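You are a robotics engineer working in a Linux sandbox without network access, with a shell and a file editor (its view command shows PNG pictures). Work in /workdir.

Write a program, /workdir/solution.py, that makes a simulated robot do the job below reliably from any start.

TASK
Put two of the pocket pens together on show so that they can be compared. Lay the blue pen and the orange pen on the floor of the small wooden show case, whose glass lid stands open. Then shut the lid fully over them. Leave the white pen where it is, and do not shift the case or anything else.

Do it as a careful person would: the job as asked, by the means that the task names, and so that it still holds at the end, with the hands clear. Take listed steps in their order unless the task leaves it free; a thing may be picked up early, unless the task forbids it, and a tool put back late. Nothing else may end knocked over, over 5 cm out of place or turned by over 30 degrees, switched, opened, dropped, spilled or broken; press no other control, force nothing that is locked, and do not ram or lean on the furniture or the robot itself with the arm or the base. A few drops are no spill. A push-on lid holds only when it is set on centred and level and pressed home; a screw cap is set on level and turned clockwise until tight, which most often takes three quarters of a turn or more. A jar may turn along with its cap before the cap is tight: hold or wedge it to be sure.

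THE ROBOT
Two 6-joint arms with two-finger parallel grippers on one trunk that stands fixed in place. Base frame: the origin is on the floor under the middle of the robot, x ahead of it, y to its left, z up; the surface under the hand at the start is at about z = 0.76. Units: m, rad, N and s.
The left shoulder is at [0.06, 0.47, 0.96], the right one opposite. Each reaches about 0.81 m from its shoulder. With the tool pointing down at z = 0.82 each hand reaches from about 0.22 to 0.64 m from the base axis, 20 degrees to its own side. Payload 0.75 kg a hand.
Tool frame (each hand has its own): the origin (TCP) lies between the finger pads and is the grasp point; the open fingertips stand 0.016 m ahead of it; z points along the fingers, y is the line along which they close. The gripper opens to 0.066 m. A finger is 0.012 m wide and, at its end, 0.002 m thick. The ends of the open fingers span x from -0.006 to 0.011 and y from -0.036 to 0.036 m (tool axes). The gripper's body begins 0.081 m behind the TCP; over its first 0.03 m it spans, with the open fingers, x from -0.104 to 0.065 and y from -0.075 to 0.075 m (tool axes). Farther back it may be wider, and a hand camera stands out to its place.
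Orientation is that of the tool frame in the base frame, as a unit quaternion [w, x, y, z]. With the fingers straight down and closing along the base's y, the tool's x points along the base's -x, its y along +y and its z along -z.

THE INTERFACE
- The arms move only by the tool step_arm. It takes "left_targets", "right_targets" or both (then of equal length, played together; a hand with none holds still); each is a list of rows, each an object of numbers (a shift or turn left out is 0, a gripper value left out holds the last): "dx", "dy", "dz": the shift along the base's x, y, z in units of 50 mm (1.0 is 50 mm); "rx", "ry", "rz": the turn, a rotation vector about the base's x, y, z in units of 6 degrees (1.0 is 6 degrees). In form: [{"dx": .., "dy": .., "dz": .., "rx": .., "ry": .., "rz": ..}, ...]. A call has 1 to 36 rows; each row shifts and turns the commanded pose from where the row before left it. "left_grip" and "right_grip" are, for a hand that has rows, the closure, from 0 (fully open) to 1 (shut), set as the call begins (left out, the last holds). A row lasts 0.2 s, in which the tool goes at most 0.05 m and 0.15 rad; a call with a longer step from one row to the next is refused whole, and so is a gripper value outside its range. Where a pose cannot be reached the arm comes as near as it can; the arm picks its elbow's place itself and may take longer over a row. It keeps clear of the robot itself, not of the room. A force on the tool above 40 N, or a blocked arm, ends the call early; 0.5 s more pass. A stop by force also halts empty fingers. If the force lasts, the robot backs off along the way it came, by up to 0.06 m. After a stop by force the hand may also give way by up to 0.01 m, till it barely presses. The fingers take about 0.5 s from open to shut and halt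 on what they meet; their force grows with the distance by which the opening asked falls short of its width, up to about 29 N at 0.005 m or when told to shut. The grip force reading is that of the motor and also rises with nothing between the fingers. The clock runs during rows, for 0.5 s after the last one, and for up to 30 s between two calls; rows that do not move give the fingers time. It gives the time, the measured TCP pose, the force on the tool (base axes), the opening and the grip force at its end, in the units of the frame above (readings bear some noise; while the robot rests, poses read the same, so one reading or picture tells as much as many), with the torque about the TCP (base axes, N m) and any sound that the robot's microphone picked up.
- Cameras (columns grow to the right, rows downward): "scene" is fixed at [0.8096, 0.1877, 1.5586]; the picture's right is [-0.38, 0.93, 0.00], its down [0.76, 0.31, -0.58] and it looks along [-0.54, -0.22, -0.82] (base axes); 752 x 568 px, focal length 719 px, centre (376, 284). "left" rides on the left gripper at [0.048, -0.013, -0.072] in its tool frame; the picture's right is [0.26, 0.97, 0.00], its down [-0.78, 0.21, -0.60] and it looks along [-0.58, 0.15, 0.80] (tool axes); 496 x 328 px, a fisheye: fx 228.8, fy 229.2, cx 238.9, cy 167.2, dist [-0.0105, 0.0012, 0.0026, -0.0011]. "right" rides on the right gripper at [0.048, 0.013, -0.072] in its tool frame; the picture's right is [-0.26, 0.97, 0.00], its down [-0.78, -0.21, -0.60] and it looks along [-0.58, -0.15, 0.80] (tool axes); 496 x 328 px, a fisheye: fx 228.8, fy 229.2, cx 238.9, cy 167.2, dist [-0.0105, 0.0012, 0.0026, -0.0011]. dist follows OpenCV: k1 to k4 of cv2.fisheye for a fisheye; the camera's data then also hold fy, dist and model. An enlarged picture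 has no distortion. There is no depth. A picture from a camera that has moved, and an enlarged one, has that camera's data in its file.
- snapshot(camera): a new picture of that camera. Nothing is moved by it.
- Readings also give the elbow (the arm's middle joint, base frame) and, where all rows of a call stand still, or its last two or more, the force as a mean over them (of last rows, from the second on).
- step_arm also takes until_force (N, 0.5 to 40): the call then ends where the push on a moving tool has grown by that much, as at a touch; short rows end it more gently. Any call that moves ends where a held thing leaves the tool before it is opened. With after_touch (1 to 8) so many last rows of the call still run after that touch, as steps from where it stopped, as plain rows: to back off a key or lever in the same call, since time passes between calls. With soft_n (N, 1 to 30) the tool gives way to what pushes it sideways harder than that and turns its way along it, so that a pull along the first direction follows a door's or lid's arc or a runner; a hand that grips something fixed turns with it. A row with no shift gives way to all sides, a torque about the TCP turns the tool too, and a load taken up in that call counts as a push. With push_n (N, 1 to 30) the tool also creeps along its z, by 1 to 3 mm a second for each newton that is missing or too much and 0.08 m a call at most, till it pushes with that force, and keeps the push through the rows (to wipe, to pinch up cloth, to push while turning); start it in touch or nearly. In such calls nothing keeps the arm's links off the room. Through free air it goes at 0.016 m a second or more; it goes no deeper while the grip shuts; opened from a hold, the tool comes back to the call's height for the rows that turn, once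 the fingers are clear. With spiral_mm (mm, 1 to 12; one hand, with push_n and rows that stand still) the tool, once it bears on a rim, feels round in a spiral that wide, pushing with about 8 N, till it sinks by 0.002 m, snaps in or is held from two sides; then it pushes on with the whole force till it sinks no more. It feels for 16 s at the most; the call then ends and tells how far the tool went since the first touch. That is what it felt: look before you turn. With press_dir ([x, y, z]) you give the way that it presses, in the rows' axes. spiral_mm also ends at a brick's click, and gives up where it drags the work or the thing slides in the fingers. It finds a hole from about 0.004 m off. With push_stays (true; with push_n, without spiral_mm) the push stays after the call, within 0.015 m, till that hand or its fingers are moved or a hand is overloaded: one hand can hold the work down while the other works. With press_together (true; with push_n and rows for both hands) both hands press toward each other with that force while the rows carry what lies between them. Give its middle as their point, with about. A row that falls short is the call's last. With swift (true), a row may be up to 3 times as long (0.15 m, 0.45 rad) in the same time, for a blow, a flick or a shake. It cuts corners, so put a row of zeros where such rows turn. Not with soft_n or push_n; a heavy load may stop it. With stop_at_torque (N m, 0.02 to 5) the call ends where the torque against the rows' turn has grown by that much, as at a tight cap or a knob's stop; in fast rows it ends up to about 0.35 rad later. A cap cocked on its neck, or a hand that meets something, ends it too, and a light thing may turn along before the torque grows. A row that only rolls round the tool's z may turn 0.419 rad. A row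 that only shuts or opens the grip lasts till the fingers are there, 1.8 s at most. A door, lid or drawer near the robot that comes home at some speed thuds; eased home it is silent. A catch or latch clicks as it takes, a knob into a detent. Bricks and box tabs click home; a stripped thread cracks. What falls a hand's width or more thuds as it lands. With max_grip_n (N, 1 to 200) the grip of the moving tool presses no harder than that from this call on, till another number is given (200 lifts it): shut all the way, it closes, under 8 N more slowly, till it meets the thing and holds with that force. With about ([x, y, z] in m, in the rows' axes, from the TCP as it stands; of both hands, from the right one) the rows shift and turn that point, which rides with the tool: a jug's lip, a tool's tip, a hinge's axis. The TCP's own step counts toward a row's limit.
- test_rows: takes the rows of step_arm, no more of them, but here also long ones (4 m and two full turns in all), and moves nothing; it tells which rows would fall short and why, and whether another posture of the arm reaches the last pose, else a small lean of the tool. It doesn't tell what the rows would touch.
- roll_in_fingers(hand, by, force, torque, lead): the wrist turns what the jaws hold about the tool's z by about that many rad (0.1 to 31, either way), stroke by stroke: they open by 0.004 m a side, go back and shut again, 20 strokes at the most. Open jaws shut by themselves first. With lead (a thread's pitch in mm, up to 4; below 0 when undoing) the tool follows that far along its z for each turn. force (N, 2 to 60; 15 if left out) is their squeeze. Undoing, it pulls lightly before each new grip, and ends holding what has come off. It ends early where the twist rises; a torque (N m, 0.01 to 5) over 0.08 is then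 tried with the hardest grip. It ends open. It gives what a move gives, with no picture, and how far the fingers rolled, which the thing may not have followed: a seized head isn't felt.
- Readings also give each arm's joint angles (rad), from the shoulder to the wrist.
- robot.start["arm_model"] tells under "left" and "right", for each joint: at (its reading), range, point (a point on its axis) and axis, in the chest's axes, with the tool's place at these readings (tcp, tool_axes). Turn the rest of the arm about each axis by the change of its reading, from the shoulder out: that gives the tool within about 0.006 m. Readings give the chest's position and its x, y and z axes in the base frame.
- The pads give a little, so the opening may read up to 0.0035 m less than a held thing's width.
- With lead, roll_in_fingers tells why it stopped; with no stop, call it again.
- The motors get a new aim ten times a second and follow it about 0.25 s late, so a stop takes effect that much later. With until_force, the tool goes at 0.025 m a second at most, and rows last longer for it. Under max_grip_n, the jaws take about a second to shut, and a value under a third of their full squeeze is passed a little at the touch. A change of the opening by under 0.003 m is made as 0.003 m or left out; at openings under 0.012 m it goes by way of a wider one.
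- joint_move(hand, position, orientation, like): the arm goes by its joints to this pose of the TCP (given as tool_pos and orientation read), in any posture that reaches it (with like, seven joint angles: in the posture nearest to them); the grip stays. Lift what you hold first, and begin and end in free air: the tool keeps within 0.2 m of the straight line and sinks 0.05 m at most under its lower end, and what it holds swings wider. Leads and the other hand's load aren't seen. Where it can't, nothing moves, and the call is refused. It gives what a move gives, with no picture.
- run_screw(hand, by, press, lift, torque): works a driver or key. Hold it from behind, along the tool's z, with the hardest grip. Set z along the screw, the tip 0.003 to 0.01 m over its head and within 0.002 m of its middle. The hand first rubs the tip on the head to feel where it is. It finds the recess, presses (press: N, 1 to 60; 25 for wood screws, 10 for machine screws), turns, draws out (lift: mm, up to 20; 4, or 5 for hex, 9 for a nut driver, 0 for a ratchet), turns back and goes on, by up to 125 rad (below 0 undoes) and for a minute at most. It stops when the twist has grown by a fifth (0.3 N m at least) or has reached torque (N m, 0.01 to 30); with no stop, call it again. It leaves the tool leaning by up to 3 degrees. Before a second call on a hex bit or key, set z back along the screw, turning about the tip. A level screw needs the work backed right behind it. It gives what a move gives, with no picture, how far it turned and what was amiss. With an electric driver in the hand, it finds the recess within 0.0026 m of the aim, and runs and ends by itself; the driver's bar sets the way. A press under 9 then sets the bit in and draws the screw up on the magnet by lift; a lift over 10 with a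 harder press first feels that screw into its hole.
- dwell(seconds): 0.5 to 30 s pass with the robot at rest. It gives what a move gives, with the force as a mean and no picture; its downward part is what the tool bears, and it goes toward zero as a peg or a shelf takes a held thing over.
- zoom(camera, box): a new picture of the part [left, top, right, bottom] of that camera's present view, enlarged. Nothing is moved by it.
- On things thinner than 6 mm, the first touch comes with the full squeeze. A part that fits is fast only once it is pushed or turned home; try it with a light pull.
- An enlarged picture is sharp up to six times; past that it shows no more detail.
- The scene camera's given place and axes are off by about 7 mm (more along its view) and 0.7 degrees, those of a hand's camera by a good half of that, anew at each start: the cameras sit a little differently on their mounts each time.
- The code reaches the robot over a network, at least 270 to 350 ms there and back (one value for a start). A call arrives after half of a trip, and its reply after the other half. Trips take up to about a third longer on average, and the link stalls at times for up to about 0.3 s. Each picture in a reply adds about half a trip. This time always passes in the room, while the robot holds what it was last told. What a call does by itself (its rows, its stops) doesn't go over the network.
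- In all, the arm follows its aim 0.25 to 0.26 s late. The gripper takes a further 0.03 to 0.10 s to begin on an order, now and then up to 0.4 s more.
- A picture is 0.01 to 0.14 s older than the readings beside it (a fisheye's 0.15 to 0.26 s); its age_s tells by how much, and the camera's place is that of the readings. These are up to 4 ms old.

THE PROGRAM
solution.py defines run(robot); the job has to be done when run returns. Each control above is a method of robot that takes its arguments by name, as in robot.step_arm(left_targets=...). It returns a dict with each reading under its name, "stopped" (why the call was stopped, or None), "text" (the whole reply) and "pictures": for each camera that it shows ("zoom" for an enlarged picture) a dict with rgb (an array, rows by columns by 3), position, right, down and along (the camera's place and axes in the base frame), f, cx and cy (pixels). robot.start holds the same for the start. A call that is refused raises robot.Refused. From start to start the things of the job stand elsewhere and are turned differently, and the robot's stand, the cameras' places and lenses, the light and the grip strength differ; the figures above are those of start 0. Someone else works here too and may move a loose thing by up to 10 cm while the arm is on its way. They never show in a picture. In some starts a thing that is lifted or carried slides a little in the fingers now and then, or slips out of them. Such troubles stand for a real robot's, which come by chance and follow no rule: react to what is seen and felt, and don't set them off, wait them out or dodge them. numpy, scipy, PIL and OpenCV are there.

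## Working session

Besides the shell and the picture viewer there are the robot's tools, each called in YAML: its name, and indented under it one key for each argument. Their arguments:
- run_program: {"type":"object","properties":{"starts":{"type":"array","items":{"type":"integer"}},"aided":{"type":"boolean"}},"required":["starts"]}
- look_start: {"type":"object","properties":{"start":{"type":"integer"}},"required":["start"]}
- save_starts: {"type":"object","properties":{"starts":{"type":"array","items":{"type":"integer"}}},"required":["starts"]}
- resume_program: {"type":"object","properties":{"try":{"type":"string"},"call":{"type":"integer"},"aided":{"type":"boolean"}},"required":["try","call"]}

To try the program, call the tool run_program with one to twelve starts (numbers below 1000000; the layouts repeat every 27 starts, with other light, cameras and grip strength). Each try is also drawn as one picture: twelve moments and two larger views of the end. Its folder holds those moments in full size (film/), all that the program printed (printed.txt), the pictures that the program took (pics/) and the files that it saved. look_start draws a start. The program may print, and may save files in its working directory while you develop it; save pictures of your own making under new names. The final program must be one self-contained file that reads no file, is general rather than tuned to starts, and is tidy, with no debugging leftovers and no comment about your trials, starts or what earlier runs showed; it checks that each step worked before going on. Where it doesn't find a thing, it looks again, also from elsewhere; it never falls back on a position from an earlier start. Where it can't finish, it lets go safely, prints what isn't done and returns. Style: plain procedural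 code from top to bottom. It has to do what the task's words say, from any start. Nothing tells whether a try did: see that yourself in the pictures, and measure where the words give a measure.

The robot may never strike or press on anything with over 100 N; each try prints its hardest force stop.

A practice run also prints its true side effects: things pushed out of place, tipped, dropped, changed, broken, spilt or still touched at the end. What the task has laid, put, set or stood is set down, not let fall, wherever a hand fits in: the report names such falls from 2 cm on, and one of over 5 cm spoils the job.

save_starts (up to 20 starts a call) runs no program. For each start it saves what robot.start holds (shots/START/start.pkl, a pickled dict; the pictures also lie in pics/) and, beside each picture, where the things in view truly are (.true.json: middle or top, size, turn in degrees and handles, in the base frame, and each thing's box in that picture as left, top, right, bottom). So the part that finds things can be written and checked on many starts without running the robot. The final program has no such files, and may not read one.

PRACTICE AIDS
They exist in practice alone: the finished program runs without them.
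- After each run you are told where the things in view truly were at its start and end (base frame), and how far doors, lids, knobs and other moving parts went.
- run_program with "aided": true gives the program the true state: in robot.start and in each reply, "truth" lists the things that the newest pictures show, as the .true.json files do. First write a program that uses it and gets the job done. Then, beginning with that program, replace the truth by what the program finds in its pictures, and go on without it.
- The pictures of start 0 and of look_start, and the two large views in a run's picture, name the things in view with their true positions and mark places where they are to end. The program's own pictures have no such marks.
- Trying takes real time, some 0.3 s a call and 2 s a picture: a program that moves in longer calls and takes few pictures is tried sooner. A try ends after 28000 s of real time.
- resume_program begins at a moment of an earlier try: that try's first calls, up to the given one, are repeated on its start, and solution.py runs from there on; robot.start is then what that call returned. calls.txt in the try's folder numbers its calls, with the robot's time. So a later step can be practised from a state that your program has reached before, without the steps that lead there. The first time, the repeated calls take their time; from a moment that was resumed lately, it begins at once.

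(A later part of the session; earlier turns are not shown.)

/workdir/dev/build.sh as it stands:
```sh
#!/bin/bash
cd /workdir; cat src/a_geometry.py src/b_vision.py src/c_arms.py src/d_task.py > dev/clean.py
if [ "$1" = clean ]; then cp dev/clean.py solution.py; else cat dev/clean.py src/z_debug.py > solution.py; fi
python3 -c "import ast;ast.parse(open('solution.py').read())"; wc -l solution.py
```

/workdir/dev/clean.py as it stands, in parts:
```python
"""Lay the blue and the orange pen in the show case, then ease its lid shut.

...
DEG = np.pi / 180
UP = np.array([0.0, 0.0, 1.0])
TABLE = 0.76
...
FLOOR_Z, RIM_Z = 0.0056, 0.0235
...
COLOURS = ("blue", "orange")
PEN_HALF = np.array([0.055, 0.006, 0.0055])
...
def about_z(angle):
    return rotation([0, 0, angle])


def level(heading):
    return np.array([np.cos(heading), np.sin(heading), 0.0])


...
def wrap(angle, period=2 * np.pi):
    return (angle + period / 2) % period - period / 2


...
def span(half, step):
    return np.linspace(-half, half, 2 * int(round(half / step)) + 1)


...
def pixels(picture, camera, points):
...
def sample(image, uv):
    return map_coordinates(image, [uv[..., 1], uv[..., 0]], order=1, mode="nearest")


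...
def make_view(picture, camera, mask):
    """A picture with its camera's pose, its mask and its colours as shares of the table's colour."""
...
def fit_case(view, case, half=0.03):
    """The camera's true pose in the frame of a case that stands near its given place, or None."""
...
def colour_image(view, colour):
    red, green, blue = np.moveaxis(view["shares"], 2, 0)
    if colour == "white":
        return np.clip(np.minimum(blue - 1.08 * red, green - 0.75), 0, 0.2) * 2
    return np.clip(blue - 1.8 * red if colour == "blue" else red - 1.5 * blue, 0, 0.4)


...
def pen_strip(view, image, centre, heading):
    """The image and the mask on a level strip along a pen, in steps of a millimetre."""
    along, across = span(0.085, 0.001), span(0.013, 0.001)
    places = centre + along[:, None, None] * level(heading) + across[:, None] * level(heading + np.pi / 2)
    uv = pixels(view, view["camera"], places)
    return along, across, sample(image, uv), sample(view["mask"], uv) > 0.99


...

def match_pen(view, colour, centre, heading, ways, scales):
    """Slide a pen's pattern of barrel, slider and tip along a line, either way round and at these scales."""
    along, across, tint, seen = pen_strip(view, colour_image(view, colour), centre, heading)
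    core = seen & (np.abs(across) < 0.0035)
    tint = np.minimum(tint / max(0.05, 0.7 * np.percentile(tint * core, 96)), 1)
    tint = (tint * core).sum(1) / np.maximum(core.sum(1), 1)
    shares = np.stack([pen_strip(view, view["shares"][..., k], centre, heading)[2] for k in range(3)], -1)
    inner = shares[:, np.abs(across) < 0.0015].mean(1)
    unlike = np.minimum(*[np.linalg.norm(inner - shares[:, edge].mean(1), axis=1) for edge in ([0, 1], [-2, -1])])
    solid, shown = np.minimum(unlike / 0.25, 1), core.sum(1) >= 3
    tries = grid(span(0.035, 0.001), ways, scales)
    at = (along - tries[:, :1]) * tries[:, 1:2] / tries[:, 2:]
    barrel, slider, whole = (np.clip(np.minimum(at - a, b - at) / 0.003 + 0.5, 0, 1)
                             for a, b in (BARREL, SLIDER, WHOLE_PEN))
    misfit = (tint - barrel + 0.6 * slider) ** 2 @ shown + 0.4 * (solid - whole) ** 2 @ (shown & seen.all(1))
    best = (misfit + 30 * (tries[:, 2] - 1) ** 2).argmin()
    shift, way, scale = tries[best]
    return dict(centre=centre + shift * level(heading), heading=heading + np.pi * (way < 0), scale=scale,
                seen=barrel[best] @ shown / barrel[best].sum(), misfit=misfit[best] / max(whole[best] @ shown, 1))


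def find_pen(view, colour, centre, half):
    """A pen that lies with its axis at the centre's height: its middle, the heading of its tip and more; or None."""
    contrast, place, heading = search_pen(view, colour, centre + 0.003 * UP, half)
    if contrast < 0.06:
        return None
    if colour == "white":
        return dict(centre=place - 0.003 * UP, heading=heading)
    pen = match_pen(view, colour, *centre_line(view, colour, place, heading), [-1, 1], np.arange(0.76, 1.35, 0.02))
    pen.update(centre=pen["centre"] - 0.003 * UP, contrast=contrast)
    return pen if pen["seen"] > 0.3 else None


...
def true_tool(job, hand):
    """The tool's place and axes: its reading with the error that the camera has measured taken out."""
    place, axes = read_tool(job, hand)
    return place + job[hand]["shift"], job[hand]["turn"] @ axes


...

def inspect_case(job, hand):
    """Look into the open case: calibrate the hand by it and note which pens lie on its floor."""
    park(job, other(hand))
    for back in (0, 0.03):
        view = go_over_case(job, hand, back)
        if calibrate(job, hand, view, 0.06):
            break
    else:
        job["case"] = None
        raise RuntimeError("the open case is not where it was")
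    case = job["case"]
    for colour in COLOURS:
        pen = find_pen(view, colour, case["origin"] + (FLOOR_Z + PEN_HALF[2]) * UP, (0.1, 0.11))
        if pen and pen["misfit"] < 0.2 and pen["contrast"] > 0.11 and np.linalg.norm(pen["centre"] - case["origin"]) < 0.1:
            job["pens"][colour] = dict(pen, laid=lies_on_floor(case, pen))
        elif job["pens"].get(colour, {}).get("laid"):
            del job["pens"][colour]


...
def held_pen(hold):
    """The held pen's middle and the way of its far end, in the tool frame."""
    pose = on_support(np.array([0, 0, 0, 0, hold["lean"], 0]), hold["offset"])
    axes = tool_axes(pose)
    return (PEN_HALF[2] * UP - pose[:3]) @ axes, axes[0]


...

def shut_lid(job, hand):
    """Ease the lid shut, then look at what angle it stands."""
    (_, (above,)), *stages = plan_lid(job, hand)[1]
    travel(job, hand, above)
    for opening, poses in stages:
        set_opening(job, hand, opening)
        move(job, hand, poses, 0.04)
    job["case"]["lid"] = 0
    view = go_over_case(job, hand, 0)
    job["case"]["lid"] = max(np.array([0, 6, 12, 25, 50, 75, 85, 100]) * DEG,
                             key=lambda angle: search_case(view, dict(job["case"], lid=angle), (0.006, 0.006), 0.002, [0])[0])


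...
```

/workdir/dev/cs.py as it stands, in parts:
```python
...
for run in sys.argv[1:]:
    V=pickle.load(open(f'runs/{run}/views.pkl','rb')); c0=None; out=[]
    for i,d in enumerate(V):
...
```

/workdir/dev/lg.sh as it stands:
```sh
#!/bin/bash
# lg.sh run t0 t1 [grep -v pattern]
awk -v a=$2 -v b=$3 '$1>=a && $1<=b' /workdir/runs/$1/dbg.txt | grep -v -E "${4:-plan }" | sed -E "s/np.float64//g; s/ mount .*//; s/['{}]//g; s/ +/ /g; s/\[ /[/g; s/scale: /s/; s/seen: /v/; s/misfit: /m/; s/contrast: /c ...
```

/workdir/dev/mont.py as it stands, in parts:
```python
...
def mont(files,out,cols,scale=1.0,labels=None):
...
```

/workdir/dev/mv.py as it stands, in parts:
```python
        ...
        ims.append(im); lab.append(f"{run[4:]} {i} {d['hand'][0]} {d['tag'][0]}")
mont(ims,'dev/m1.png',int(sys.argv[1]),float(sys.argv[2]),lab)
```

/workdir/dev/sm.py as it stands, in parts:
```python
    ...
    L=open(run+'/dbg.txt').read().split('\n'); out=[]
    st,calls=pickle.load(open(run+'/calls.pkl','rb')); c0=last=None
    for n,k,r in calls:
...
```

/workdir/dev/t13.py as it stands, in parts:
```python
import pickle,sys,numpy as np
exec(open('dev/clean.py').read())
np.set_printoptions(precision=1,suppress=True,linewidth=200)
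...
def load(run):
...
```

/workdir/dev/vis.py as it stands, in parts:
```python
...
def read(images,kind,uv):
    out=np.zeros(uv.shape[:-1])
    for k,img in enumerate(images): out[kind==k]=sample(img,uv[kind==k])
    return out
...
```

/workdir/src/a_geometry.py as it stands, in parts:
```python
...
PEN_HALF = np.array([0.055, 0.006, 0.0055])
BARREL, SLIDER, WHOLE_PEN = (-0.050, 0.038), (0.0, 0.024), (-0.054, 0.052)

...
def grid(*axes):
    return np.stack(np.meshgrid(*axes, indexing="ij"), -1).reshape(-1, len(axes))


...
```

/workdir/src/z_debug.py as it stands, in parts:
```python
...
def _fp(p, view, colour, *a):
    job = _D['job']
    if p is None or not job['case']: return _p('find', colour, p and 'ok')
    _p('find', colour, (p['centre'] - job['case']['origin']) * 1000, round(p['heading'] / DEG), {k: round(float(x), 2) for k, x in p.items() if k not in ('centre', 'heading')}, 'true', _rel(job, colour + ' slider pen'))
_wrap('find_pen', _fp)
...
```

View /workdir/runs/010_start24/film.png

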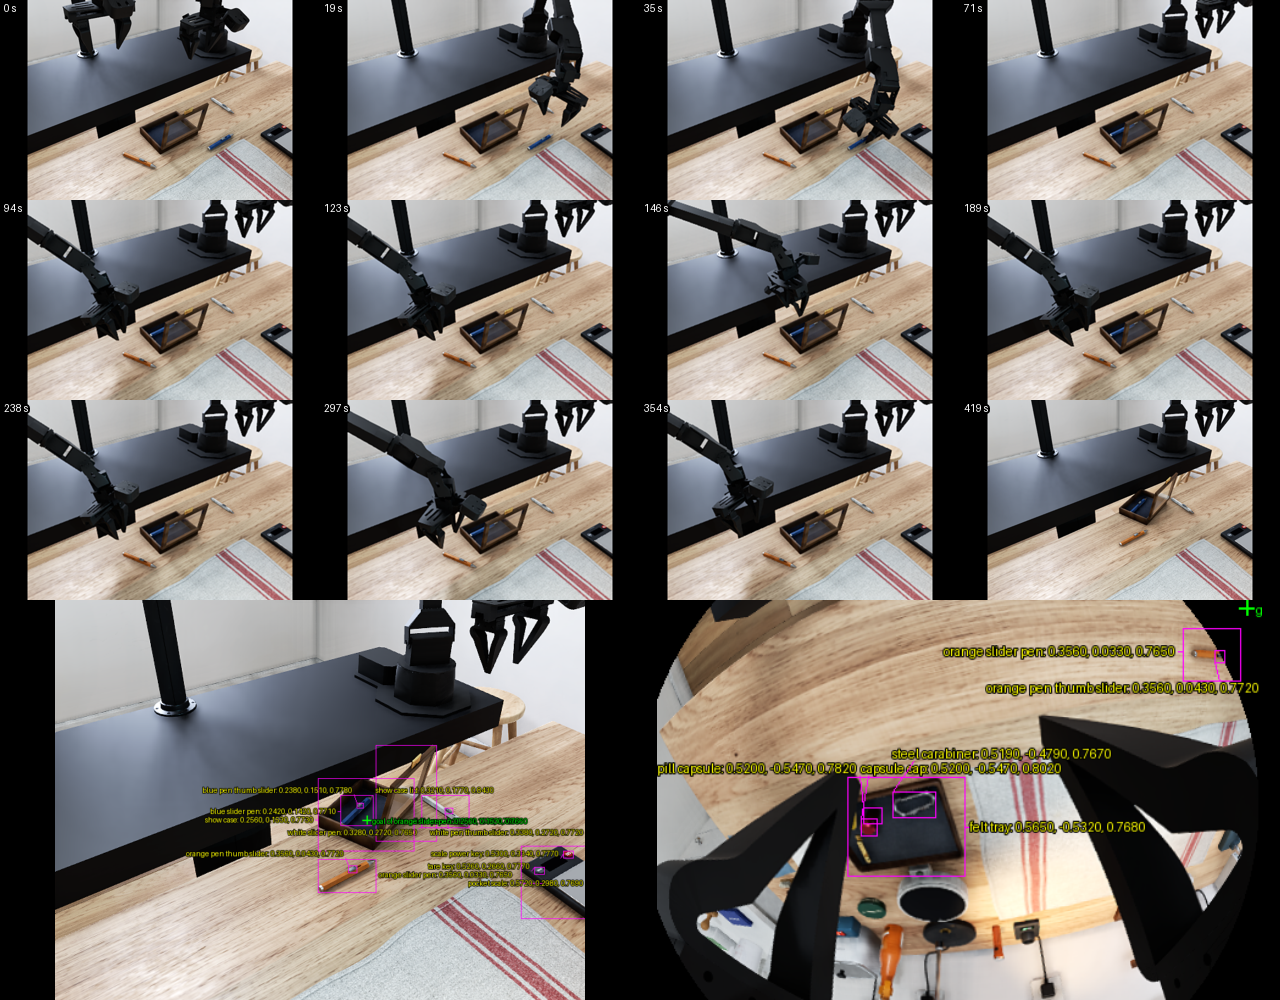

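```bash
cd /workdir && dev/lg.sh 010_start24 355 400 "plan|white" | cut -c1-140; grep -E " view " runs/010_start24/dbg.txt | awk '$1>80 && $1<103 {print $1,$3}' | tr '\n' ';'; cat > dev/t11.py <<'EOF'
import pickle,sys,numpy as np,cv2
sys.path.insert(0,'dev'); from mont import mont
exec(open('dev/clean.py').read())
ims=[];lab=[]
for spec in sys.argv[1:]:
  run,ids,col=spec.split(':'); V=pickle.load(open(f'runs/{run}/views.pkl','rb'))
  for i in map(int,ids.split(',')):
    d=V[i]; v=d['view']; v=make_view(v,v['camera'],v['mask'])
    pen=d['pens'][col]
    ims.append(v['rgb']); lab.append(f'{i}')
    al,ac=span(.085,.0004),span(.02,.0004)
    places=pen['centre']+0.003*UP+al[None,:,None]*level(pen['heading'])+ac[:,None,None]*level(pen['heading']+np.pi/2)
    uv=pixels(v,v['camera'],places)
    s=np.stack([sample(v['rgb'][...,k].astype(float),uv) for k in range(3)],-1)
    t=sample(colour_image(v,col),uv)*600; m=sample(v['mask'],uv)*255
    im=np.zeros((328,496,3)); im[:101,:len(al)]=s; im[105:206,:len(al)]=t[...,None]; im[210:311,:len(al)]=m[...,None]
    ims.append(im.astype(np.uint8)); lab.append('')
mont(ims,'dev/m1.png',4,0.75,lab)
EOF
python3 dev/t11.py 010_start24:9,10,13,14:orange
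```

```text
 355.3 move r 1 [270.2 -136. 845.5] [26. 15. 0.] err [-1.1 -1.5 -4.7] [-0.6 -0.6 -0.2] F [-0.6, 2.8, 6.3] op 0.0661 
 355.3 view 60 right [look_for_pen, pick_up]
 355.3 find orange [32.1 -141.1 5.5] 207 s1.0, v1.0, m0.24, c0.1 true [42. -135. 5. 27. 0.]
 358.2 move r 1 [291.2 -128.6 843. ] [27.4 22. 0. ] err [-0.1 -0.2 -1.1] [0.4 -0.1 0.1] F [-1.0, 1.0, 5.3] op 0.0661 
 358.2 view 61 right [look_for_pen, pick_up]
 358.2 find orange [42.7 -136.1 5.5] 26 s1.0, v1.0, m0.15, c0.12 true [42. -135. 5. 27. 0.]
 363.2 move r 1 [347.2 -99.6 804.1] [26.2 22. 0. ] err [-1.7 -1.4 -1.9] [0. -0.2 -0.3] F [-7.4, -9.4, 4.3] op 0.0301 
 364.4 move r 1 [347.2 -99.6 804.1] [26.2 22. 0. ] err [0.9 1.6 0.6] [-0. 0.3 0. ] F [-2.5, -2.6, 1.4] op 0.0301 
 364.4 view 62 right [look_for_pen, pick_up]
 364.4 find orange [32.1 -140.7 5.5] 27 s0.78, v1.0, m0.17, c0.22 true [42. -135. 5. 27. 0.]
 366.4 move r 1 [336.6 -104.4 804.1] [26.6 22. 0. ] err [1.7 0.5 2.8] [-0.2 0.1 0.5] F [9.1, 11.5, -6.0] op 0.0301 
 367.6 move r 1 [336.6 -104.4 804.1] [26.6 22. 0. ] err [-1.3 -1.5 -2.6] [0.1 -0.2 -0.3] F [1.3, 1.9, 4.6] op 0.0301 
 368.9 move r 1 [336.6 -104.4 804.1] [26.6 22. 0. ] err [0. 0.4 -0.9] [0.2 -0. -0.1] F [-2.9, -3.2, -5.7] op 0.0301 
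 368.9 view 63 right [look_for_pen, pick_up]
 368.9 find orange [31.9 -140.9 5.5] 27 s0.78, v1.0, m0.26, c0.16 true [42. -135. 5. 27. 0.]
 371.0 move r 1 [336.4 -104.5 791.9] [26.5 22. 0. ] err [-0.3 -1.5 -1.2] [-0.2 -0.2 -0.3] F [1.5, 2.0, 5.6] op 0.0301 
 372.3 move r 1 [336.4 -104.5 785. ] [26.5 22. 0. ] err [-0.3 -0.1 -1.4] [-0.1 -0.1 0.2] F [1.2, 2.7, 5.8] op 0.0301 
 373.5 move r 1 [336.1 -104.5 780.6] [26.4 21.9 0.2] err [0.2 0. -0.6] [-0.1 0.2 0.1] F [0.7, 4.6, 5.4] op 0.0301 
 374.8 move r 1 [336.3 -104.5 777. ] [26.3 22.1 0.3] err [0.2 0. 2.5] [-0.4 0.1 0. ] F [-1.4, -0.2, 12.1] op 0.0301 
 375.9 touch 1.4
 377.3 grip 0.0112 22.3
 377.3 picked lean: (0.3917), offset: (0.0090), tip: (1.0)
 379.2 move r 1 [337. -103.7 818. ] [26. 22.4 0.5] err [-0.1 0.4 1.4] [-0.1 0.1 -0. ] F [-0.6, -1.6, -9.2] op 0.0112 
 379.2 view 64 right [check_hold, lay_in_case]
 379.2 hold lean: 0.3918, offset: -0.0179, tip: 1.0 est [7.5 -151.9 46.8] true [42. -134. 45. 26. 2.]
 384.1 move r 2 [328.7 56.1 817.8] [89.8 22.4 -25. ] err [1.4 -2.7 -9.4] [0.7 -0.9 1.7] F [-5.8, -12.8, 4.2] op 0.0112 
 385.4 move r 1 [328.7 56.1 817.8] [89.8 22.4 -25. ] err [1.3 0.5 1.9] [-0.2 0. 0. ] F [9.0, 16.2, -6.0] op 0.0112 
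 386.7 move r 1 [328.7 56.1 817.8] [89.8 22.4 -25. ] err [-0.1 0.4 0.8] [0.1 0.2 0. ] F [5.8, 10.2, -4.5] op 0.0112 
 386.7 view 65 right [check_hold, lay_in_case]
 386.7 hold lean: 0.3918, offset: 0.0171, tip: 1.0 est [18.6 34.1 47.3] true [94. -83. 46. 90. 24.]
 388.9 move r 1 [328.5 21.1 817.8] [89.8 22.4 -25. ] err [-1.7 2.7 3. ] [0.2 0.4 -0.2] F [6.6, 16.7, -6.3] op 0.0112 
 390.2 move r 1 [328.5 21.1 817.8] [89.8 22.4 -25. ] err [0.1 -0.2 1.5] [-0.3 0.2 -0.1] F [-0.4, -1.2, 3.1] op 0.0112 
 390.2 view 66 right [check_hold, lay_in_case]
 390.2 hold lean: 0.3918, offset: 0.0191, tip: 1.0 est [18.8 0.5 48. ] true [95. -120. 46. 89. 24.]
 392.4 move r 1 [328.5 19.1 807.3] [89.8 22.4 -25. ] err [-0.2 -0.5 -0.9] [0.1 -0.3 -0.1] F [0.2, 3.4, 3.9] op 0.0112 
 393.9 move r 1 [328.5 19.1 796.9] [89.8 22.4 -25. ] err [-0.6 -1.6 -1.1] [0.4 -0.4 -0.1] F [0.5, 2.0, 5.1] op 0.0112 
 395.2 move r 1 [328.5 19.1 791.1] [89.8 22.4 -25. ] err [1.3 -1.5 -1.2] [-0.5 -0. -0.1] F [-3.7, -8.1, 5.7] op 0.0112 
 396.4 move r 1 [329.8 17.7 786.9] [89.3 22.4 -25.1] err [0. 0.1 0.6] [0.2 0. 0.1] F [-4.7, -8.5, 5.3] op 0.0112 
 397.7 move r 1 [329.8 17.8 784.5] [89.4 22.4 -25. ] err [0. 0.2 -0.2] [0.2 -0. -0. ] F [-4.8, -9.4, 6.1] op 0.0112 
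 399.0 move r 1 [329.8 18. 781.3] [89.6 22.4 -25.1] err [0.3 -0.1 -0.6] [-0.2 0. 0. ] F [-5.1, -9.2, 6.4] op 0.0112 
82.1 9;84.9 10;88.0 11;91.4 12;99.7 13;101.7 14;
```

View /workdir/dev/m1.png

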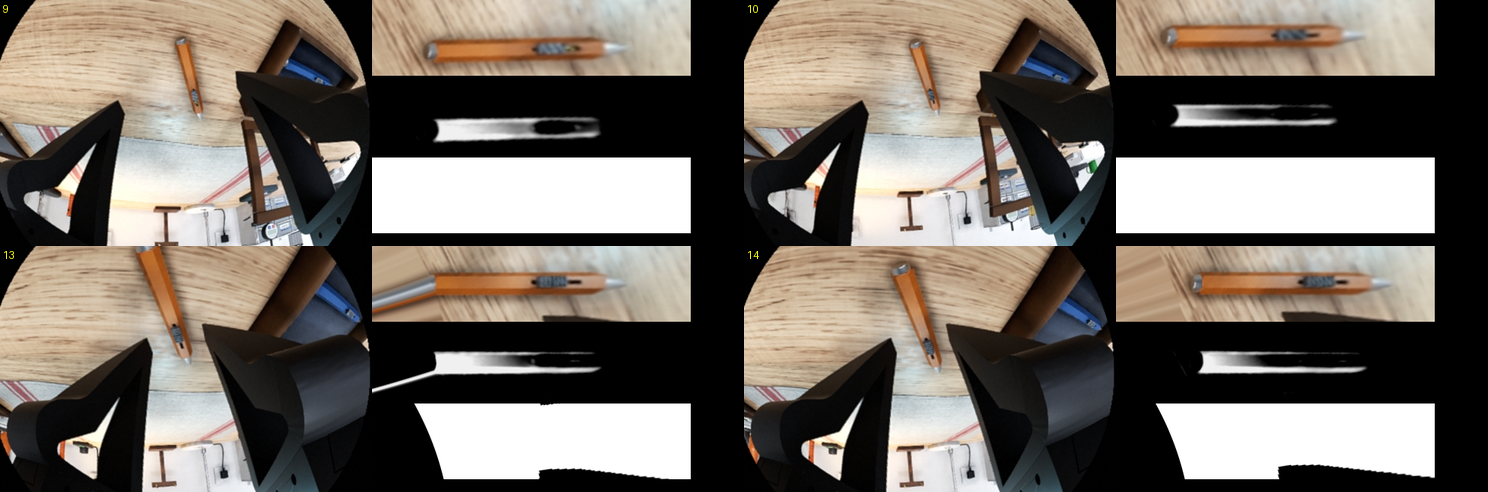

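```bash
cd /workdir && dev/lg.sh 010_start22 66 285 "view|white|plan left|move|find blue|calibrate" | cut -c1-150;  dev/lg.sh 010_start22 88 100 "view|white|plan|find" | cut -c1-150;
```

```text
 67.5 find orange None
 67.5 plan right orange 13.2 [146.6 22. 0. ] 0.01
 67.5 plan right orange 13.2 [146.6 22. 0. ] 0.01
 73.2 find orange [-73.3 -241.7 5.5] 149 s0.98, v1.0, m0.15, c0.17 true [-73. -231. 5. 148. 0.]
 73.2 plan right orange 13.1 [149.3 22. 0. ] 0.01
 80.8 find orange [-72.8 -242. 5.5] 150 s0.96, v1.0, m0.1, c0.23 true [-73. -231. 5. 148. 0.]
 89.3 touch -3.1
 90.9 grip 0.0111 27.2
 90.9 picked lean: (0.3831), offset: (0.0094), tip: (1.0)
 92.7 hold lean: 0.3831, offset: -0.0126, tip: 1.0 est [-57.3 -252.1 39.7] true [-74. -233. 36. 147. 33.]
 92.7 PRINT Trying again: there is no clear way for the right hand
 100.5 touch 4.1
 115.2 find orange [-72.9 -231.1 5.5] 150 s1.02, v1.0, m0.06, c0.23 true [-74. -232. 5. 148. 60.]
 115.2 plan right orange 13.1 [149.6 22. 0. ] 0.01
 124.2 find orange None
 124.2 plan right orange 13.2 [149.6 22. 0. ] 0.01
 124.2 plan right orange 13.2 [149.6 22. 0. ] 0.01
 129.9 find orange [-73.7 -242.2 5.5] 150 s1.0, v1.0, m0.17, c0.16 true [-74. -232. 5. 148. 60.]
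 129.9 plan right orange 13.2 [149.6 22. 0. ] 0.01
 138.6 find orange [-71.3 -244. 5.5] 150 s0.96, v1.0, m0.12, c0.25 true [-74. -232. 5. 148. 60.]
 147.2 touch -3.1
 148.7 grip 0.0111 26.5
 148.7 picked lean: (0.3845), offset: (0.0104), tip: (1.0)
 150.6 hold lean: 0.3845, offset: 0.0074, tip: 1.0 est [-70.6 -243.7 42.9] true [-74. -233. 46. 148. 62.]
 150.6 STOPPED stopped in row 8 (right hand): the held thing left the tool; the commanded pose is now the measured one
 154.5 PRINT Trying again: the right arm was stopped: stopped in row 8 (right hand): the held thing left the tool; the commanded pose is now the measu
 165.6 find orange [-56.1 -235.2 5.5] 153 s1.0, v1.0, m0.09, c0.23 true [-57. -236. 5. 153. 60.]
 165.6 plan right orange 13.2 [153.4 22. 0. ] 0.01
 174.2 find orange None
 174.2 plan right orange 13.1 [153.4 22. 0. ] 0.01
 174.2 plan right orange 13.1 [153.4 22. 0. ] 0.01
 179.7 find orange [-53.5 -248.2 5.5] 153 s0.96, v1.0, m0.19, c0.14 true [-57. -236. 5. 153. 60.]
 179.7 plan right orange 13.1 [153.2 22. 0. ] 0.01
 187.3 find orange [-12.2 -268.5 5.5] 335 s1.16, v0.65, m0.08, c0.23 true [-57. -236. 5. 153. 60.]
 190.1 plan right orange 12.9 [-25.2 22. 0. ] 0.01
 195.6 find orange None
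 195.6 plan right orange 13.0 [-25.2 22. 0. ] 0.01
 195.6 plan right orange 13.0 [-25.2 22. 0. ] 0.01
 204.2 find orange [-54.7 -234.7 5.5] 155 s0.98, v1.0, m0.11, c0.32 true [-57. -236. 5. 153. 60.]
 204.2 plan right orange 13.2 [155.4 22. 0. ] 0.01
 212.3 find orange [-42.5 -252.3 5.5] 153 s0.76, v1.0, m0.35, c0.07 true [-57. -236. 5. 153. 60.]
 212.3 plan right orange 13.2 [153.2 22. 0. ] 0.01
 215.1 find orange [-48.6 -250.7 5.5] 153 s0.84, v1.0, m0.28, c0.11 true [-57. -236. 5. 153. 60.]
 215.1 plan right orange 8.2 [153.1 30. 0. ] 0.025
 218.2 find orange [-41.9 -255.2 5.5] 153 s0.76, v1.0, m0.32, c0.1 true [-57. -236. 5. 153. 60.]
 223.6 find orange [-41.2 -256.5 5.5] 153 s0.76, v1.0, m0.37, c0.1 true [-57. -236. 5. 153. 60.]
 234.8 touch -5.7
 236.3 grip 0.0111 27.2
 236.3 picked lean: (0.5265), offset: (0.0249), tip: (1.0)
 238.2 hold lean: 0.5265, offset: -0.008, tip: 1.0 est [-13.1 -272. 36. ] true [-59. -237. 42. 151. 60.]
 252.8 hold lean: 0.5265, offset: 0.027, tip: 1.0 est [19.2 33. 47.6] true [24. 50. 48. 91. 68.]
 255.0 hold lean: 0.5265, offset: 0.046, tip: 1.0 est [18.6 18.1 47.3] true [24. 16. 48. 91. 68.]
 257.1 hold lean: 0.5265, offset: 0.046, tip: 1.0 est [18.6 -1.4 48.1] true [24. -4. 49. 90. 68.]
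 265.7 touch 6.1
 265.7 hold lean: 0.5265, offset: 0.048, tip: 1.0 est [20.8 3.7 21.1] true [27. -1. 21. 90. 67.]
 273.0 find orange [32.5 1.4 11.1] 97 s1.0, v1.0, m0.11, c0.3 true [32. 1. 12. 96. 112.]
 273.0 lidplan right -23.8 [30. 30. 35.]
 284.5 find orange [32. 0. 11.1] 98 s1.0, v1.0, m0.17, c0.3 true [32. 1. 12. 96. 112.]
 284.5 lidplan right -23.8 [30. 30. 35.]
 88.3 move r 1 [404.1 -213.6 772.1] [149.9 22. 0.2] err [0.4 0.2 2.9] [-0.2 0.1 -0.2] F [7.0, 1.9, 14.3] op 0.0309 
 89.3 touch -3.1
 90.9 grip 0.0111 27.2
 90.9 picked lean: (0.3831), offset: (0.0094), tip: (1.0)
 92.7 move r 1 [404.7 -212.9 813. ] [149.6 22. -0.1] err [-0.4 -0.1 -0.8] [0. 0. 0.] F [-1.4, -0.3, -8.5] op 0.0096 
 92.7 hold lean: 0.3831, offset: -0.0126, tip: 1.0 est [-57.3 -252.1 39.7] true [-74. -233. 36. 147. 33.]
 92.7 PRINT Trying again: there is no clear way for the right hand
 95.3 move r 1 [404.3 -213. 800.2] [149.6 22. -0.1] err [-1.2 -1. -2. ] [-0. 0.1 0.4] F [2.5, 1.8, 4.9] op 0.0096 
 96.8 move r 1 [404.3 -213. 788.4] [149.6 22. -0.1] err [-0.8 -0.5 -1.2] [-0. 0.1 0.4] F [0.5, -0.4, 5.8] op 0.0096 
 98.1 move r 1 [404.3 -213. 782.4] [149.6 22. -0.1] err [-0.2 -0.8 -0.7] [0.1 0.1 0.1] F [1.8, 0.3, 6.6] op 0.0096 
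 99.4 move r 1 [404.1 -213.8 778.7] [149.7 22. -0. ] err [0.1 0.2 1.9] [-0.2 0.1 -0.2] F [6.2, 1.3, 11.9] op 0.0096 
```

```bash
cd /workdir && grep -E " view " runs/010_start22/dbg.txt | awk '$1>70 && $1<270 {print $1,$3,$5}' | tr '\n' ';'; python3 dev/mv.py 4 0.75 010_start22:8,9,10,21,24,25,27,28,29,30,31,32
```

```text
73.2 8 ['look_for_pen',;80.8 9 ['look_for_pen',;92.7 10 ['check_hold',;124.2 11 ['go_over_case',;129.9 12 ['look_for_pen',;138.6 13 ['look_for_pen',;150.6 14 ['check_hold',;174.2 15 ['go_over_case',;179.7 16 ['look_for_pen',;187.3 17 ['look_for_pen',;195.6 18 ['go_over_case',;204.2 19 ['look_for_pen',;212.3 20 ['look_for_pen',;215.1 21 ['look_for_pen',;218.2 22 ['look_for_pen',;223.6 23 ['look_for_pen',;238.2 24 ['check_hold',;252.8 25 ['check_hold',;255.0 26 ['check_hold',;257.1 27 ['check_hold',;265.7 28 ['check_hold',;Traceback (most recent call last):
  File "/workdir/dev/mv.py", line 8, in <module>
    d=V[i]; v=d['view']; im=v['rgb'].copy(); m=picture_mask(v,d['arm']['mount'],d['reply'][d['hand']+'_opening'])
      ~^^^
IndexError: list index out of range
```

View /workdir/dev/m1.png

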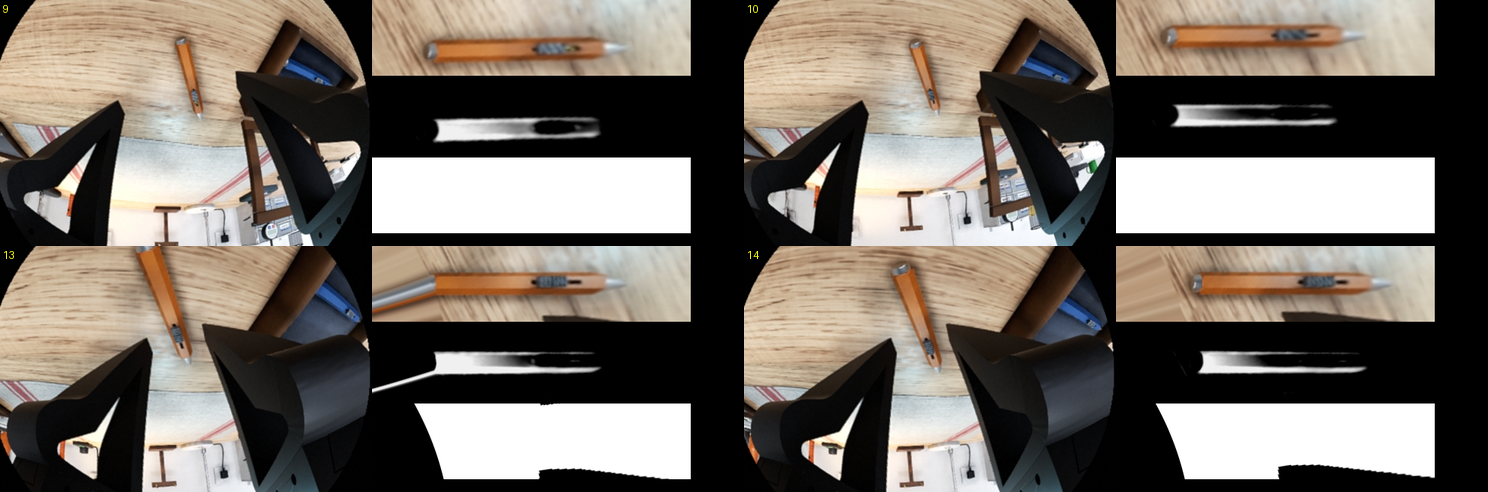

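```bash
cd /workdir && python3 dev/mv.py 4 0.75 010_start22:10,14,17,20,23,24,25,28 010_start24:64,65 010_start7:4,11
```

```text
(no output)
```

View /workdir/dev/m1.png

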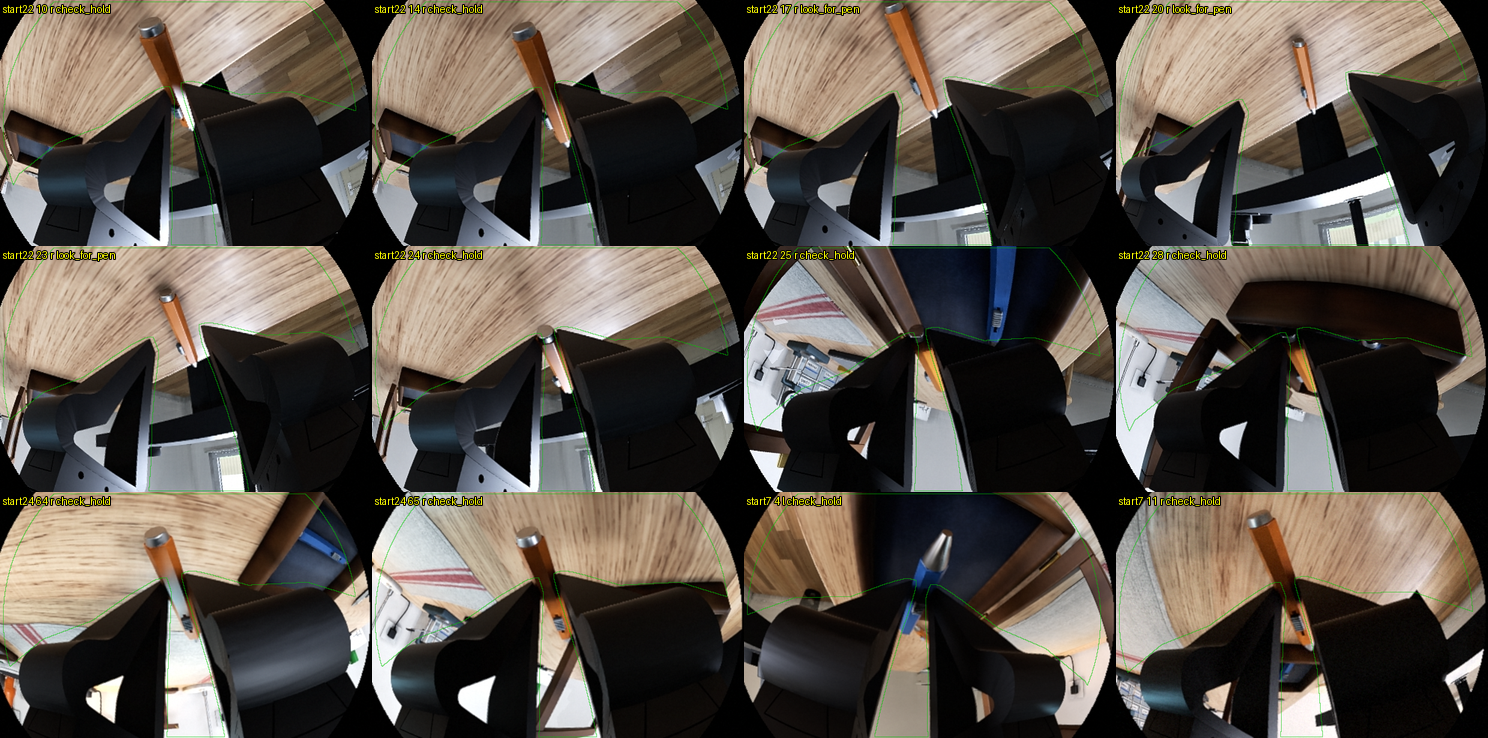

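```bash
cd /workdir && cat > dev/ds.py <<'EOF'
"""dataset of pen views with truth -> dev/ds.pkl"""
import pickle,sys,numpy as np,glob,os
exec(open('dev/clean.py').read())
out=pickle.load(open('dev/ds.pkl','rb')) if os.path.exists('dev/ds.pkl') else []
have={o['run'] for o in out}
for run in sorted(sum([glob.glob('runs/'+a+'*') for a in sys.argv[1:]],[])):
    if run[5:] in have: continue
    V=pickle.load(open(run+'/views.pkl','rb')); st,calls=pickle.load(open(run+'/calls.pkl','rb')) if os.path.exists(run+'/calls.pkl') else (None,None)
    if 'show case' not in V[0]['truth']: continue
    c0=np.r_[V[0]['truth']['show case']['centre'][:2],TABLE]; lean=None
    L=[l for l in open(run+'/dbg.txt') if ' picked ' in l]
    for i,d in enumerate(V):
        v=d['view']; T=d['truth']; case=d['case']; tag=d['tag'][0]
        if not case or d['tag'][1]=='shut_lid': continue
        cn=np.r_[T['show case']['centre'][:2],TABLE]
        if np.abs(cn-c0).max()>0.01: break
        if d['tag'][1]=='inspect_case':
            w=make_view(v,v['camera'],v['mask']); f=fit_case(w,case,0.06)
            if f is None: continue
            v['camera']=case["axes"] @ f[0], case["origin"] + case["axes"] @ f[1]; tag='case'
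        for col in COLOURS:
            t=T[col+' slider pen']; p=np.array(t['centre'])-(cn if tag=='case' else c0)+case['origin']
            o=dict(run=run[5:],i=i,tag=tag[:5],col=col,view=v,true=p,yaw=t['yaw']*DEG,tilt=t.get('tilt',0),case=case,hand=d['hand'])
            if tag=='case': o['inside']=np.abs((p-case['origin'])[:2]).max()<.07; out.append(o)
            elif tag=='look_for_pen' and np.linalg.norm((p-v['camera'][1])[:2])<0.17 and np.abs((p-case['origin'])[:2]).max()>.07 and col in d['pens'] and abs(np.sin(t['yaw']*DEG-np.arctan2(*v['camera'][0][1::-1,2])))<0.7: out.append(o)
            elif tag=='check_hold' and col not in d['pens']:
                job={'reply':d['reply'],d['hand']:d['arm']}; o['tool']=true_tool(job,d['hand'])
                l=[l for l in L if float(l.split()[0])<=d['reply']['t']][-1]; o['hold']=eval(l[l.index('{'):]); out.append(o)
pickle.dump(out,open('dev/ds.pkl','wb')); import collections; print(collections.Counter((o['tag'],o['col']) for o in out))
EOF
python3 dev/ds.py 007_start1 008 009 010
cat > dev/t16.py <<'EOF'
import pickle,sys,numpy as np
exec(open('dev/clean.py').read())
np.set_printoptions(precision=1,suppress=True,linewidth=200)
from multiprocessing import Pool
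D=pickle.load(open('dev/ds.pkl','rb'))
def f(k):
    o=D[k]; v=make_view(o['view'],o['view']['camera'],o['view']['mask']); ax=about_z(o['yaw'])
    if o['tag']=='check':
        place,axes=o['tool']; hold=dict(o['hold']); middle,far=held_pen(hold); centre,far=place+axes@middle,axes@far; h=np.arctan2(far[1],far[0])
        tip=np.sign(np.cos(h-o['yaw']))
        p=match_pen(v,o['col'],centre+0.004*UP,h,[tip],[1]); p['contrast']=0
    elif o['tag']=='case':
        p=find_pen(v,o['col'],o['case']['origin']+(FLOOR_Z+PEN_HALF[2])*UP,(.05,.05))
        if not o['inside']: return (k,'false',p) 
    else:
        p=find_pen(v,o['col'],np.r_[o['true'][:2],TABLE+PEN_HALF[2]],(.03,.03))
        if p: p['centre'][:2]+=(1-1/p['scale'])*(v['camera'][1]-p['centre'])[:2]
    if p is None: return (k,'none',None)
    p['err']=(p['centre']-o['true'])@ax*1000; p['dh']=wrap(p['heading']-o['yaw'])/DEG; p['far']=np.sign((p['centre']-v['camera'][1])@ax[:,0])
    return (k,'ok',p)
R=Pool(2).map(f,range(len(D))); bad=[]
for tag in('look_','check','case'):
  for col in COLOURS:
    S=[(D[k],p) for k,s,p in R if s=='ok' and D[k]['tag']==tag and D[k]['col']==col]; A=np.array([[p['err'][0],p['scale'],p['misfit'],p['contrast'],p['far'],abs(p['dh'])] for o,p in S])
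    pc=lambda a,n=1:np.round(np.percentile(a,[0,10,50,90,100]),n).tolist()
    print(tag,col,len(S),'flips',(A[:,5]>90).sum(),'along far',pc(A[A[:,4]>0,0]),'near',pc(A[A[:,4]<0,0]),'\n    scale',pc(A[:,1],2),'misfit',pc(A[:,2],2),'contrast',pc(A[:,3],2))
    bad+=[f"{o['run'][:3]}_{o['run'][9:]}:{o['i']}{col[0]}{tag[:2]}({p['err'][0]:.0f},{p['dh']:.0f},s{p['scale']:.2f},m{p['misfit']:.2f})" for o,p in S if abs(p['dh'])>10 or abs(p['err'][0])>(13 if tag!='case' else 4) or not .9<p['scale']<1.15]
print('none',[(D[k]['run'],D[k]['i']) for k,s,p in R if s=='none'])
F=[p for k,s,p in R if s=='false' and p]; print('false',len(F),sorted([(round(p['contrast'],2),round(p['misfit'],2)) for p in F])[-5:])
print(len(bad),*bad[:24])
EOF
time python3 dev/t16.py | sed 's/np.float[0-9]*//g'
```

```text
Counter({('look_', 'orange'): 95, ('case', 'blue'): 78, ('case', 'orange'): 78, ('check', 'orange'): 53, ('check', 'blue'): 48, ('look_', 'blue'): 35})
look_ blue 35 flips 0 along far [-2.5, -2.1, -0.2, 3.1, 4.0] near [-5.0, -2.2, 1.0, 2.9, 4.0] 
    scale [0.94, 1.0, 1.02, 1.06, 1.16] misfit [0.03, 0.04, 0.08, 0.12, 0.15] contrast [0.22, 0.23, 0.25, 0.26, 0.27]
look_ orange 95 flips 13 along far [-59.5, -31.0, 1.5, 9.3, 19.5] near [-6.4, -5.3, -1.4, 1.6, 1.8] 
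    scale [0.76, 0.78, 0.98, 1.04, 1.16] misfit [0.04, 0.06, 0.14, 0.23, 0.37] contrast [0.07, 0.11, 0.22, 0.27, 0.32]
check blue 48 flips 0 along far [-5.9, -3.7, -1.9, -0.9, 2.4] near [-7.9, -3.1, 0.8, 3.6, 5.1] 
    scale [1.0, 1.0, 1.0, 1.0, 1.0] misfit [0.04, 0.04, 0.09, 0.18, 0.24] contrast [0.0, 0.0, 0.0, 0.0, 0.0]
check orange 53 flips 0 along far [-57.1, -12.9, -1.2, 5.1, 11.0] near [-2.7, -2.1, -0.0, 1.2, 2.0] 
    scale [1.0, 1.0, 1.0, 1.0, 1.0] misfit [0.05, 0.06, 0.1, 0.28, 0.79] contrast [0.0, 0.0, 0.0, 0.0, 0.0]
case blue 62 flips 0 along far [-0.0, 0.5, 1.0, 1.5, 1.6] near [-2.5, -2.0, -1.5, -0.7, -0.5] 
    scale [1.0, 1.0, 1.02, 1.02, 1.04] misfit [0.03, 0.04, 0.05, 0.09, 0.11] contrast [0.13, 0.15, 0.17, 0.23, 0.25]
case orange 18 flips 0 along far [-0.5, -0.5, 1.0, 1.5, 1.5] near [-2.5, -2.1, -1.5, -0.9, -0.5] 
    scale [0.98, 1.0, 1.0, 1.0, 1.02] misfit [0.04, 0.05, 0.07, 0.12, 0.17] contrast [0.2, 0.23, 0.28, 0.31, 0.32]
none []
false 6 [((0.06), (0.45)), ((0.06), (0.48)), ((0.07), (0.16)), ((0.07), (0.26)), ((0.07), (0.29))]
38 010_22:1blo(-5,-1,s1.16,m0.09) 010_22:2blo(-5,-0,s1.16,m0.08) 008_19:9olo(-13,-179,s1.00,m0.12) 008_19:11olo(-11,-179,s0.98,m0.13) 010_22:17olo(-60,-178,s1.16,m0.08) 010_22:20olo(15,0,s0.76,m0.36) 010_22:21olo(12,0,s0.84,m0.28) 010_22:22olo(20,-0,s0.76,m0.33) 010_22:23olo(9,-0,s0.76,m0.37) 010_24:10olo(9,-0,s0.88,m0.23) 010_24:13olo(6,-0,s0.78,m0.17) 010_24:14olo(-39,179,s0.76,m0.28) 010_24:16olo(-8,180,s0.98,m0.20) 010_24:18olo(6,-1,s0.78,m0.15) 010_24:19olo(8,-0,s0.80,m0.29) 010_24:20olo(-33,179,s0.86,m0.12) 010_24:24olo(6,-1,s0.78,m0.16) 010_24:26olo(-38,179,s0.90,m0.11) 010_24:32olo(6,-0,s0.78,m0.16) 010_24:33olo(9,-1,s0.78,m0.23) 010_24:34olo(-36,179,s0.88,m0.10) 010_24:39olo(10,-1,s0.88,m0.20) 010_24:40olo(-35,179,s0.88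,m0.19) 010_24:43olo(10,-1,s0.88,m0.22)
real	0m27.010s
user	0m51.507s
sys	0m1.910s
```

```bash
cd /workdir && python3 - <<'EOF'
import sys; sys.path.insert(0,'dev'); from ed import *
rep('v','def match_pen','def find_pen','''def match_pen(view, colour, centre, heading, ways, scales):
    """Slide a pen's pattern along a line, either way round and at these scales.

    Glare can whiten a facet, so the barrel is told by its most coloured one, and the tip's end by the slider's detail.
    """
    along, across, tint, seen = pen_strip(view, colour_image(view, colour), centre, heading)
    shares = np.stack([pen_strip(view, view["shares"][..., k], centre, heading)[2] for k in range(3)], -1)
    on_pen = np.abs(across) < 0.0065
    coloured = (tint * seen)[:, on_pen].max(1)
    coloured = np.minimum(coloured / max(0.05, 0.6 * np.percentile(coloured, 90)), 1)
    shown = np.maximum(seen[:, on_pen].all(1), coloured)
    inner = shares[:, np.abs(across) < 0.0015].mean(1)
    unlike = np.minimum(*[np.linalg.norm(inner - shares[:, edge].mean(1), axis=1) for edge in ([0, 1], [-2, -1])])
    solid = np.minimum(unlike / 0.25, 1)
    change = np.linalg.norm(np.roll(shares, 3, 0) - np.roll(shares, -3, 0), axis=2) * np.roll(seen, 3, 0) * np.roll(seen, -3, 0)
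    detail = np.minimum(change[:, on_pen].max(1) / 0.35, 1)
    tries = grid(span(0.035, 0.001), ways, scales)
    at = (along - tries[:, :1]) * tries[:, 1:2] / tries[:, 2:]
    barrel, plain, slider, whole = (np.clip(np.minimum(at - a, b - at) / 0.003 + 0.5, 0, 1)
                                    for a, b in (BARREL, PLAIN_PART, SLIDER, WHOLE_PEN))
    misfit = (coloured - barrel) ** 2 @ shown + 0.4 * (solid - whole) ** 2 @ seen.all(1)
    best = (misfit + 0.4 * (plain - slider) @ (detail - 0.5) * 1 + 30 * (tries[:, 2] - 1) ** 2).argmin()
    shift, way, scale = tries[best]
    return dict(centre=centre + shift * level(heading), heading=heading + np.pi * (way < 0), scale=scale,
                seen=barrel[best] @ shown / barrel[best].sum(), misfit=misfit[best] / max(whole[best] @ shown, 1))


''')
sub('v','(plain - slider) @ (detail - 0.5) * 1','(plain - slider) @ ((detail - 0.5) * shown)')
sub('g','BARREL, SLIDER, WHOLE_PEN = (-0.050, 0.038), (0.0, 0.024), (-0.054, 0.052)','BARREL, PLAIN_PART, SLIDER, WHOLE_PEN = (-0.051, 0.039), (-0.036, -0.008), (-0.002, 0.026), (-0.054, 0.052)')
EOF
dev/build.sh; python3 dev/t16.py | sed 's/np.float[0-9]*//g'
```

```text
1088 solution.py
look_ blue 35 flips 0 along far [-3.4, -3.1, -1.9, 3.5, 4.0] near [-4.0, -1.1, 2.7, 4.2, 5.0] 
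    scale [0.96, 1.0, 1.04, 1.07, 1.18] misfit [0.01, 0.01, 0.05, 0.1, 0.13] contrast [0.22, 0.23, 0.25, 0.26, 0.27]
look_ orange 95 flips 0 along far [-13.3, -7.8, -1.9, 0.8, 3.6] near [-2.5, -0.3, 1.8, 5.1, 5.9] 
    scale [0.92, 0.98, 1.0, 1.08, 1.14] misfit [0.01, 0.02, 0.07, 0.09, 0.18] contrast [0.07, 0.11, 0.22, 0.27, 0.32]
check blue 48 flips 0 along far [-6.9, -4.9, -3.1, -0.5, 3.4] near [-6.9, -1.1, 1.8, 4.8, 5.9] 
    scale [1.0, 1.0, 1.0, 1.0, 1.0] misfit [0.01, 0.02, 0.07, 0.16, 0.23] contrast [0.0, 0.0, 0.0, 0.0, 0.0]
check orange 53 flips 0 along far [-16.1, -8.2, -0.8, 4.4, 7.0] near [-1.8, -0.8, 1.4, 3.1, 3.4] 
    scale [1.0, 1.0, 1.0, 1.0, 1.0] misfit [0.01, 0.03, 0.06, 0.17, 0.33] contrast [0.0, 0.0, 0.0, 0.0, 0.0]
case blue 62 flips 0 along far [-0.4, 0.2, 1.0, 1.5, 2.5] near [-1.5, -1.0, -0.5, 0.5, 1.0] 
    scale [1.02, 1.02, 1.04, 1.06, 1.08] misfit [0.01, 0.02, 0.03, 0.05, 0.1] contrast [0.13, 0.15, 0.17, 0.23, 0.25]
case orange 18 flips 0 along far [-0.5, -0.1, 1.3, 1.5, 1.5] near [-2.5, -2.1, -1.5, -0.2, 1.0] 
    scale [1.0, 1.0, 1.02, 1.04, 1.04] misfit [0.02, 0.03, 0.04, 0.08, 0.11] contrast [0.2, 0.23, 0.28, 0.31, 0.32]
none []
false 6 [((0.06), (0.45)), ((0.06), (0.47)), ((0.07), (0.2)), ((0.07), (0.24)), ((0.07), (0.3))]
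5 010_22:1blo(-3,-1,s1.18,m0.05) 010_22:2blo(-4,-0,s1.16,m0.06) 010_24:40olo(-13,-1,s1.14,m0.04) 008_19:16och(-15,0,s1.00,m0.06) 010_22:24och(-16,2,s1.00,m0.26)
```

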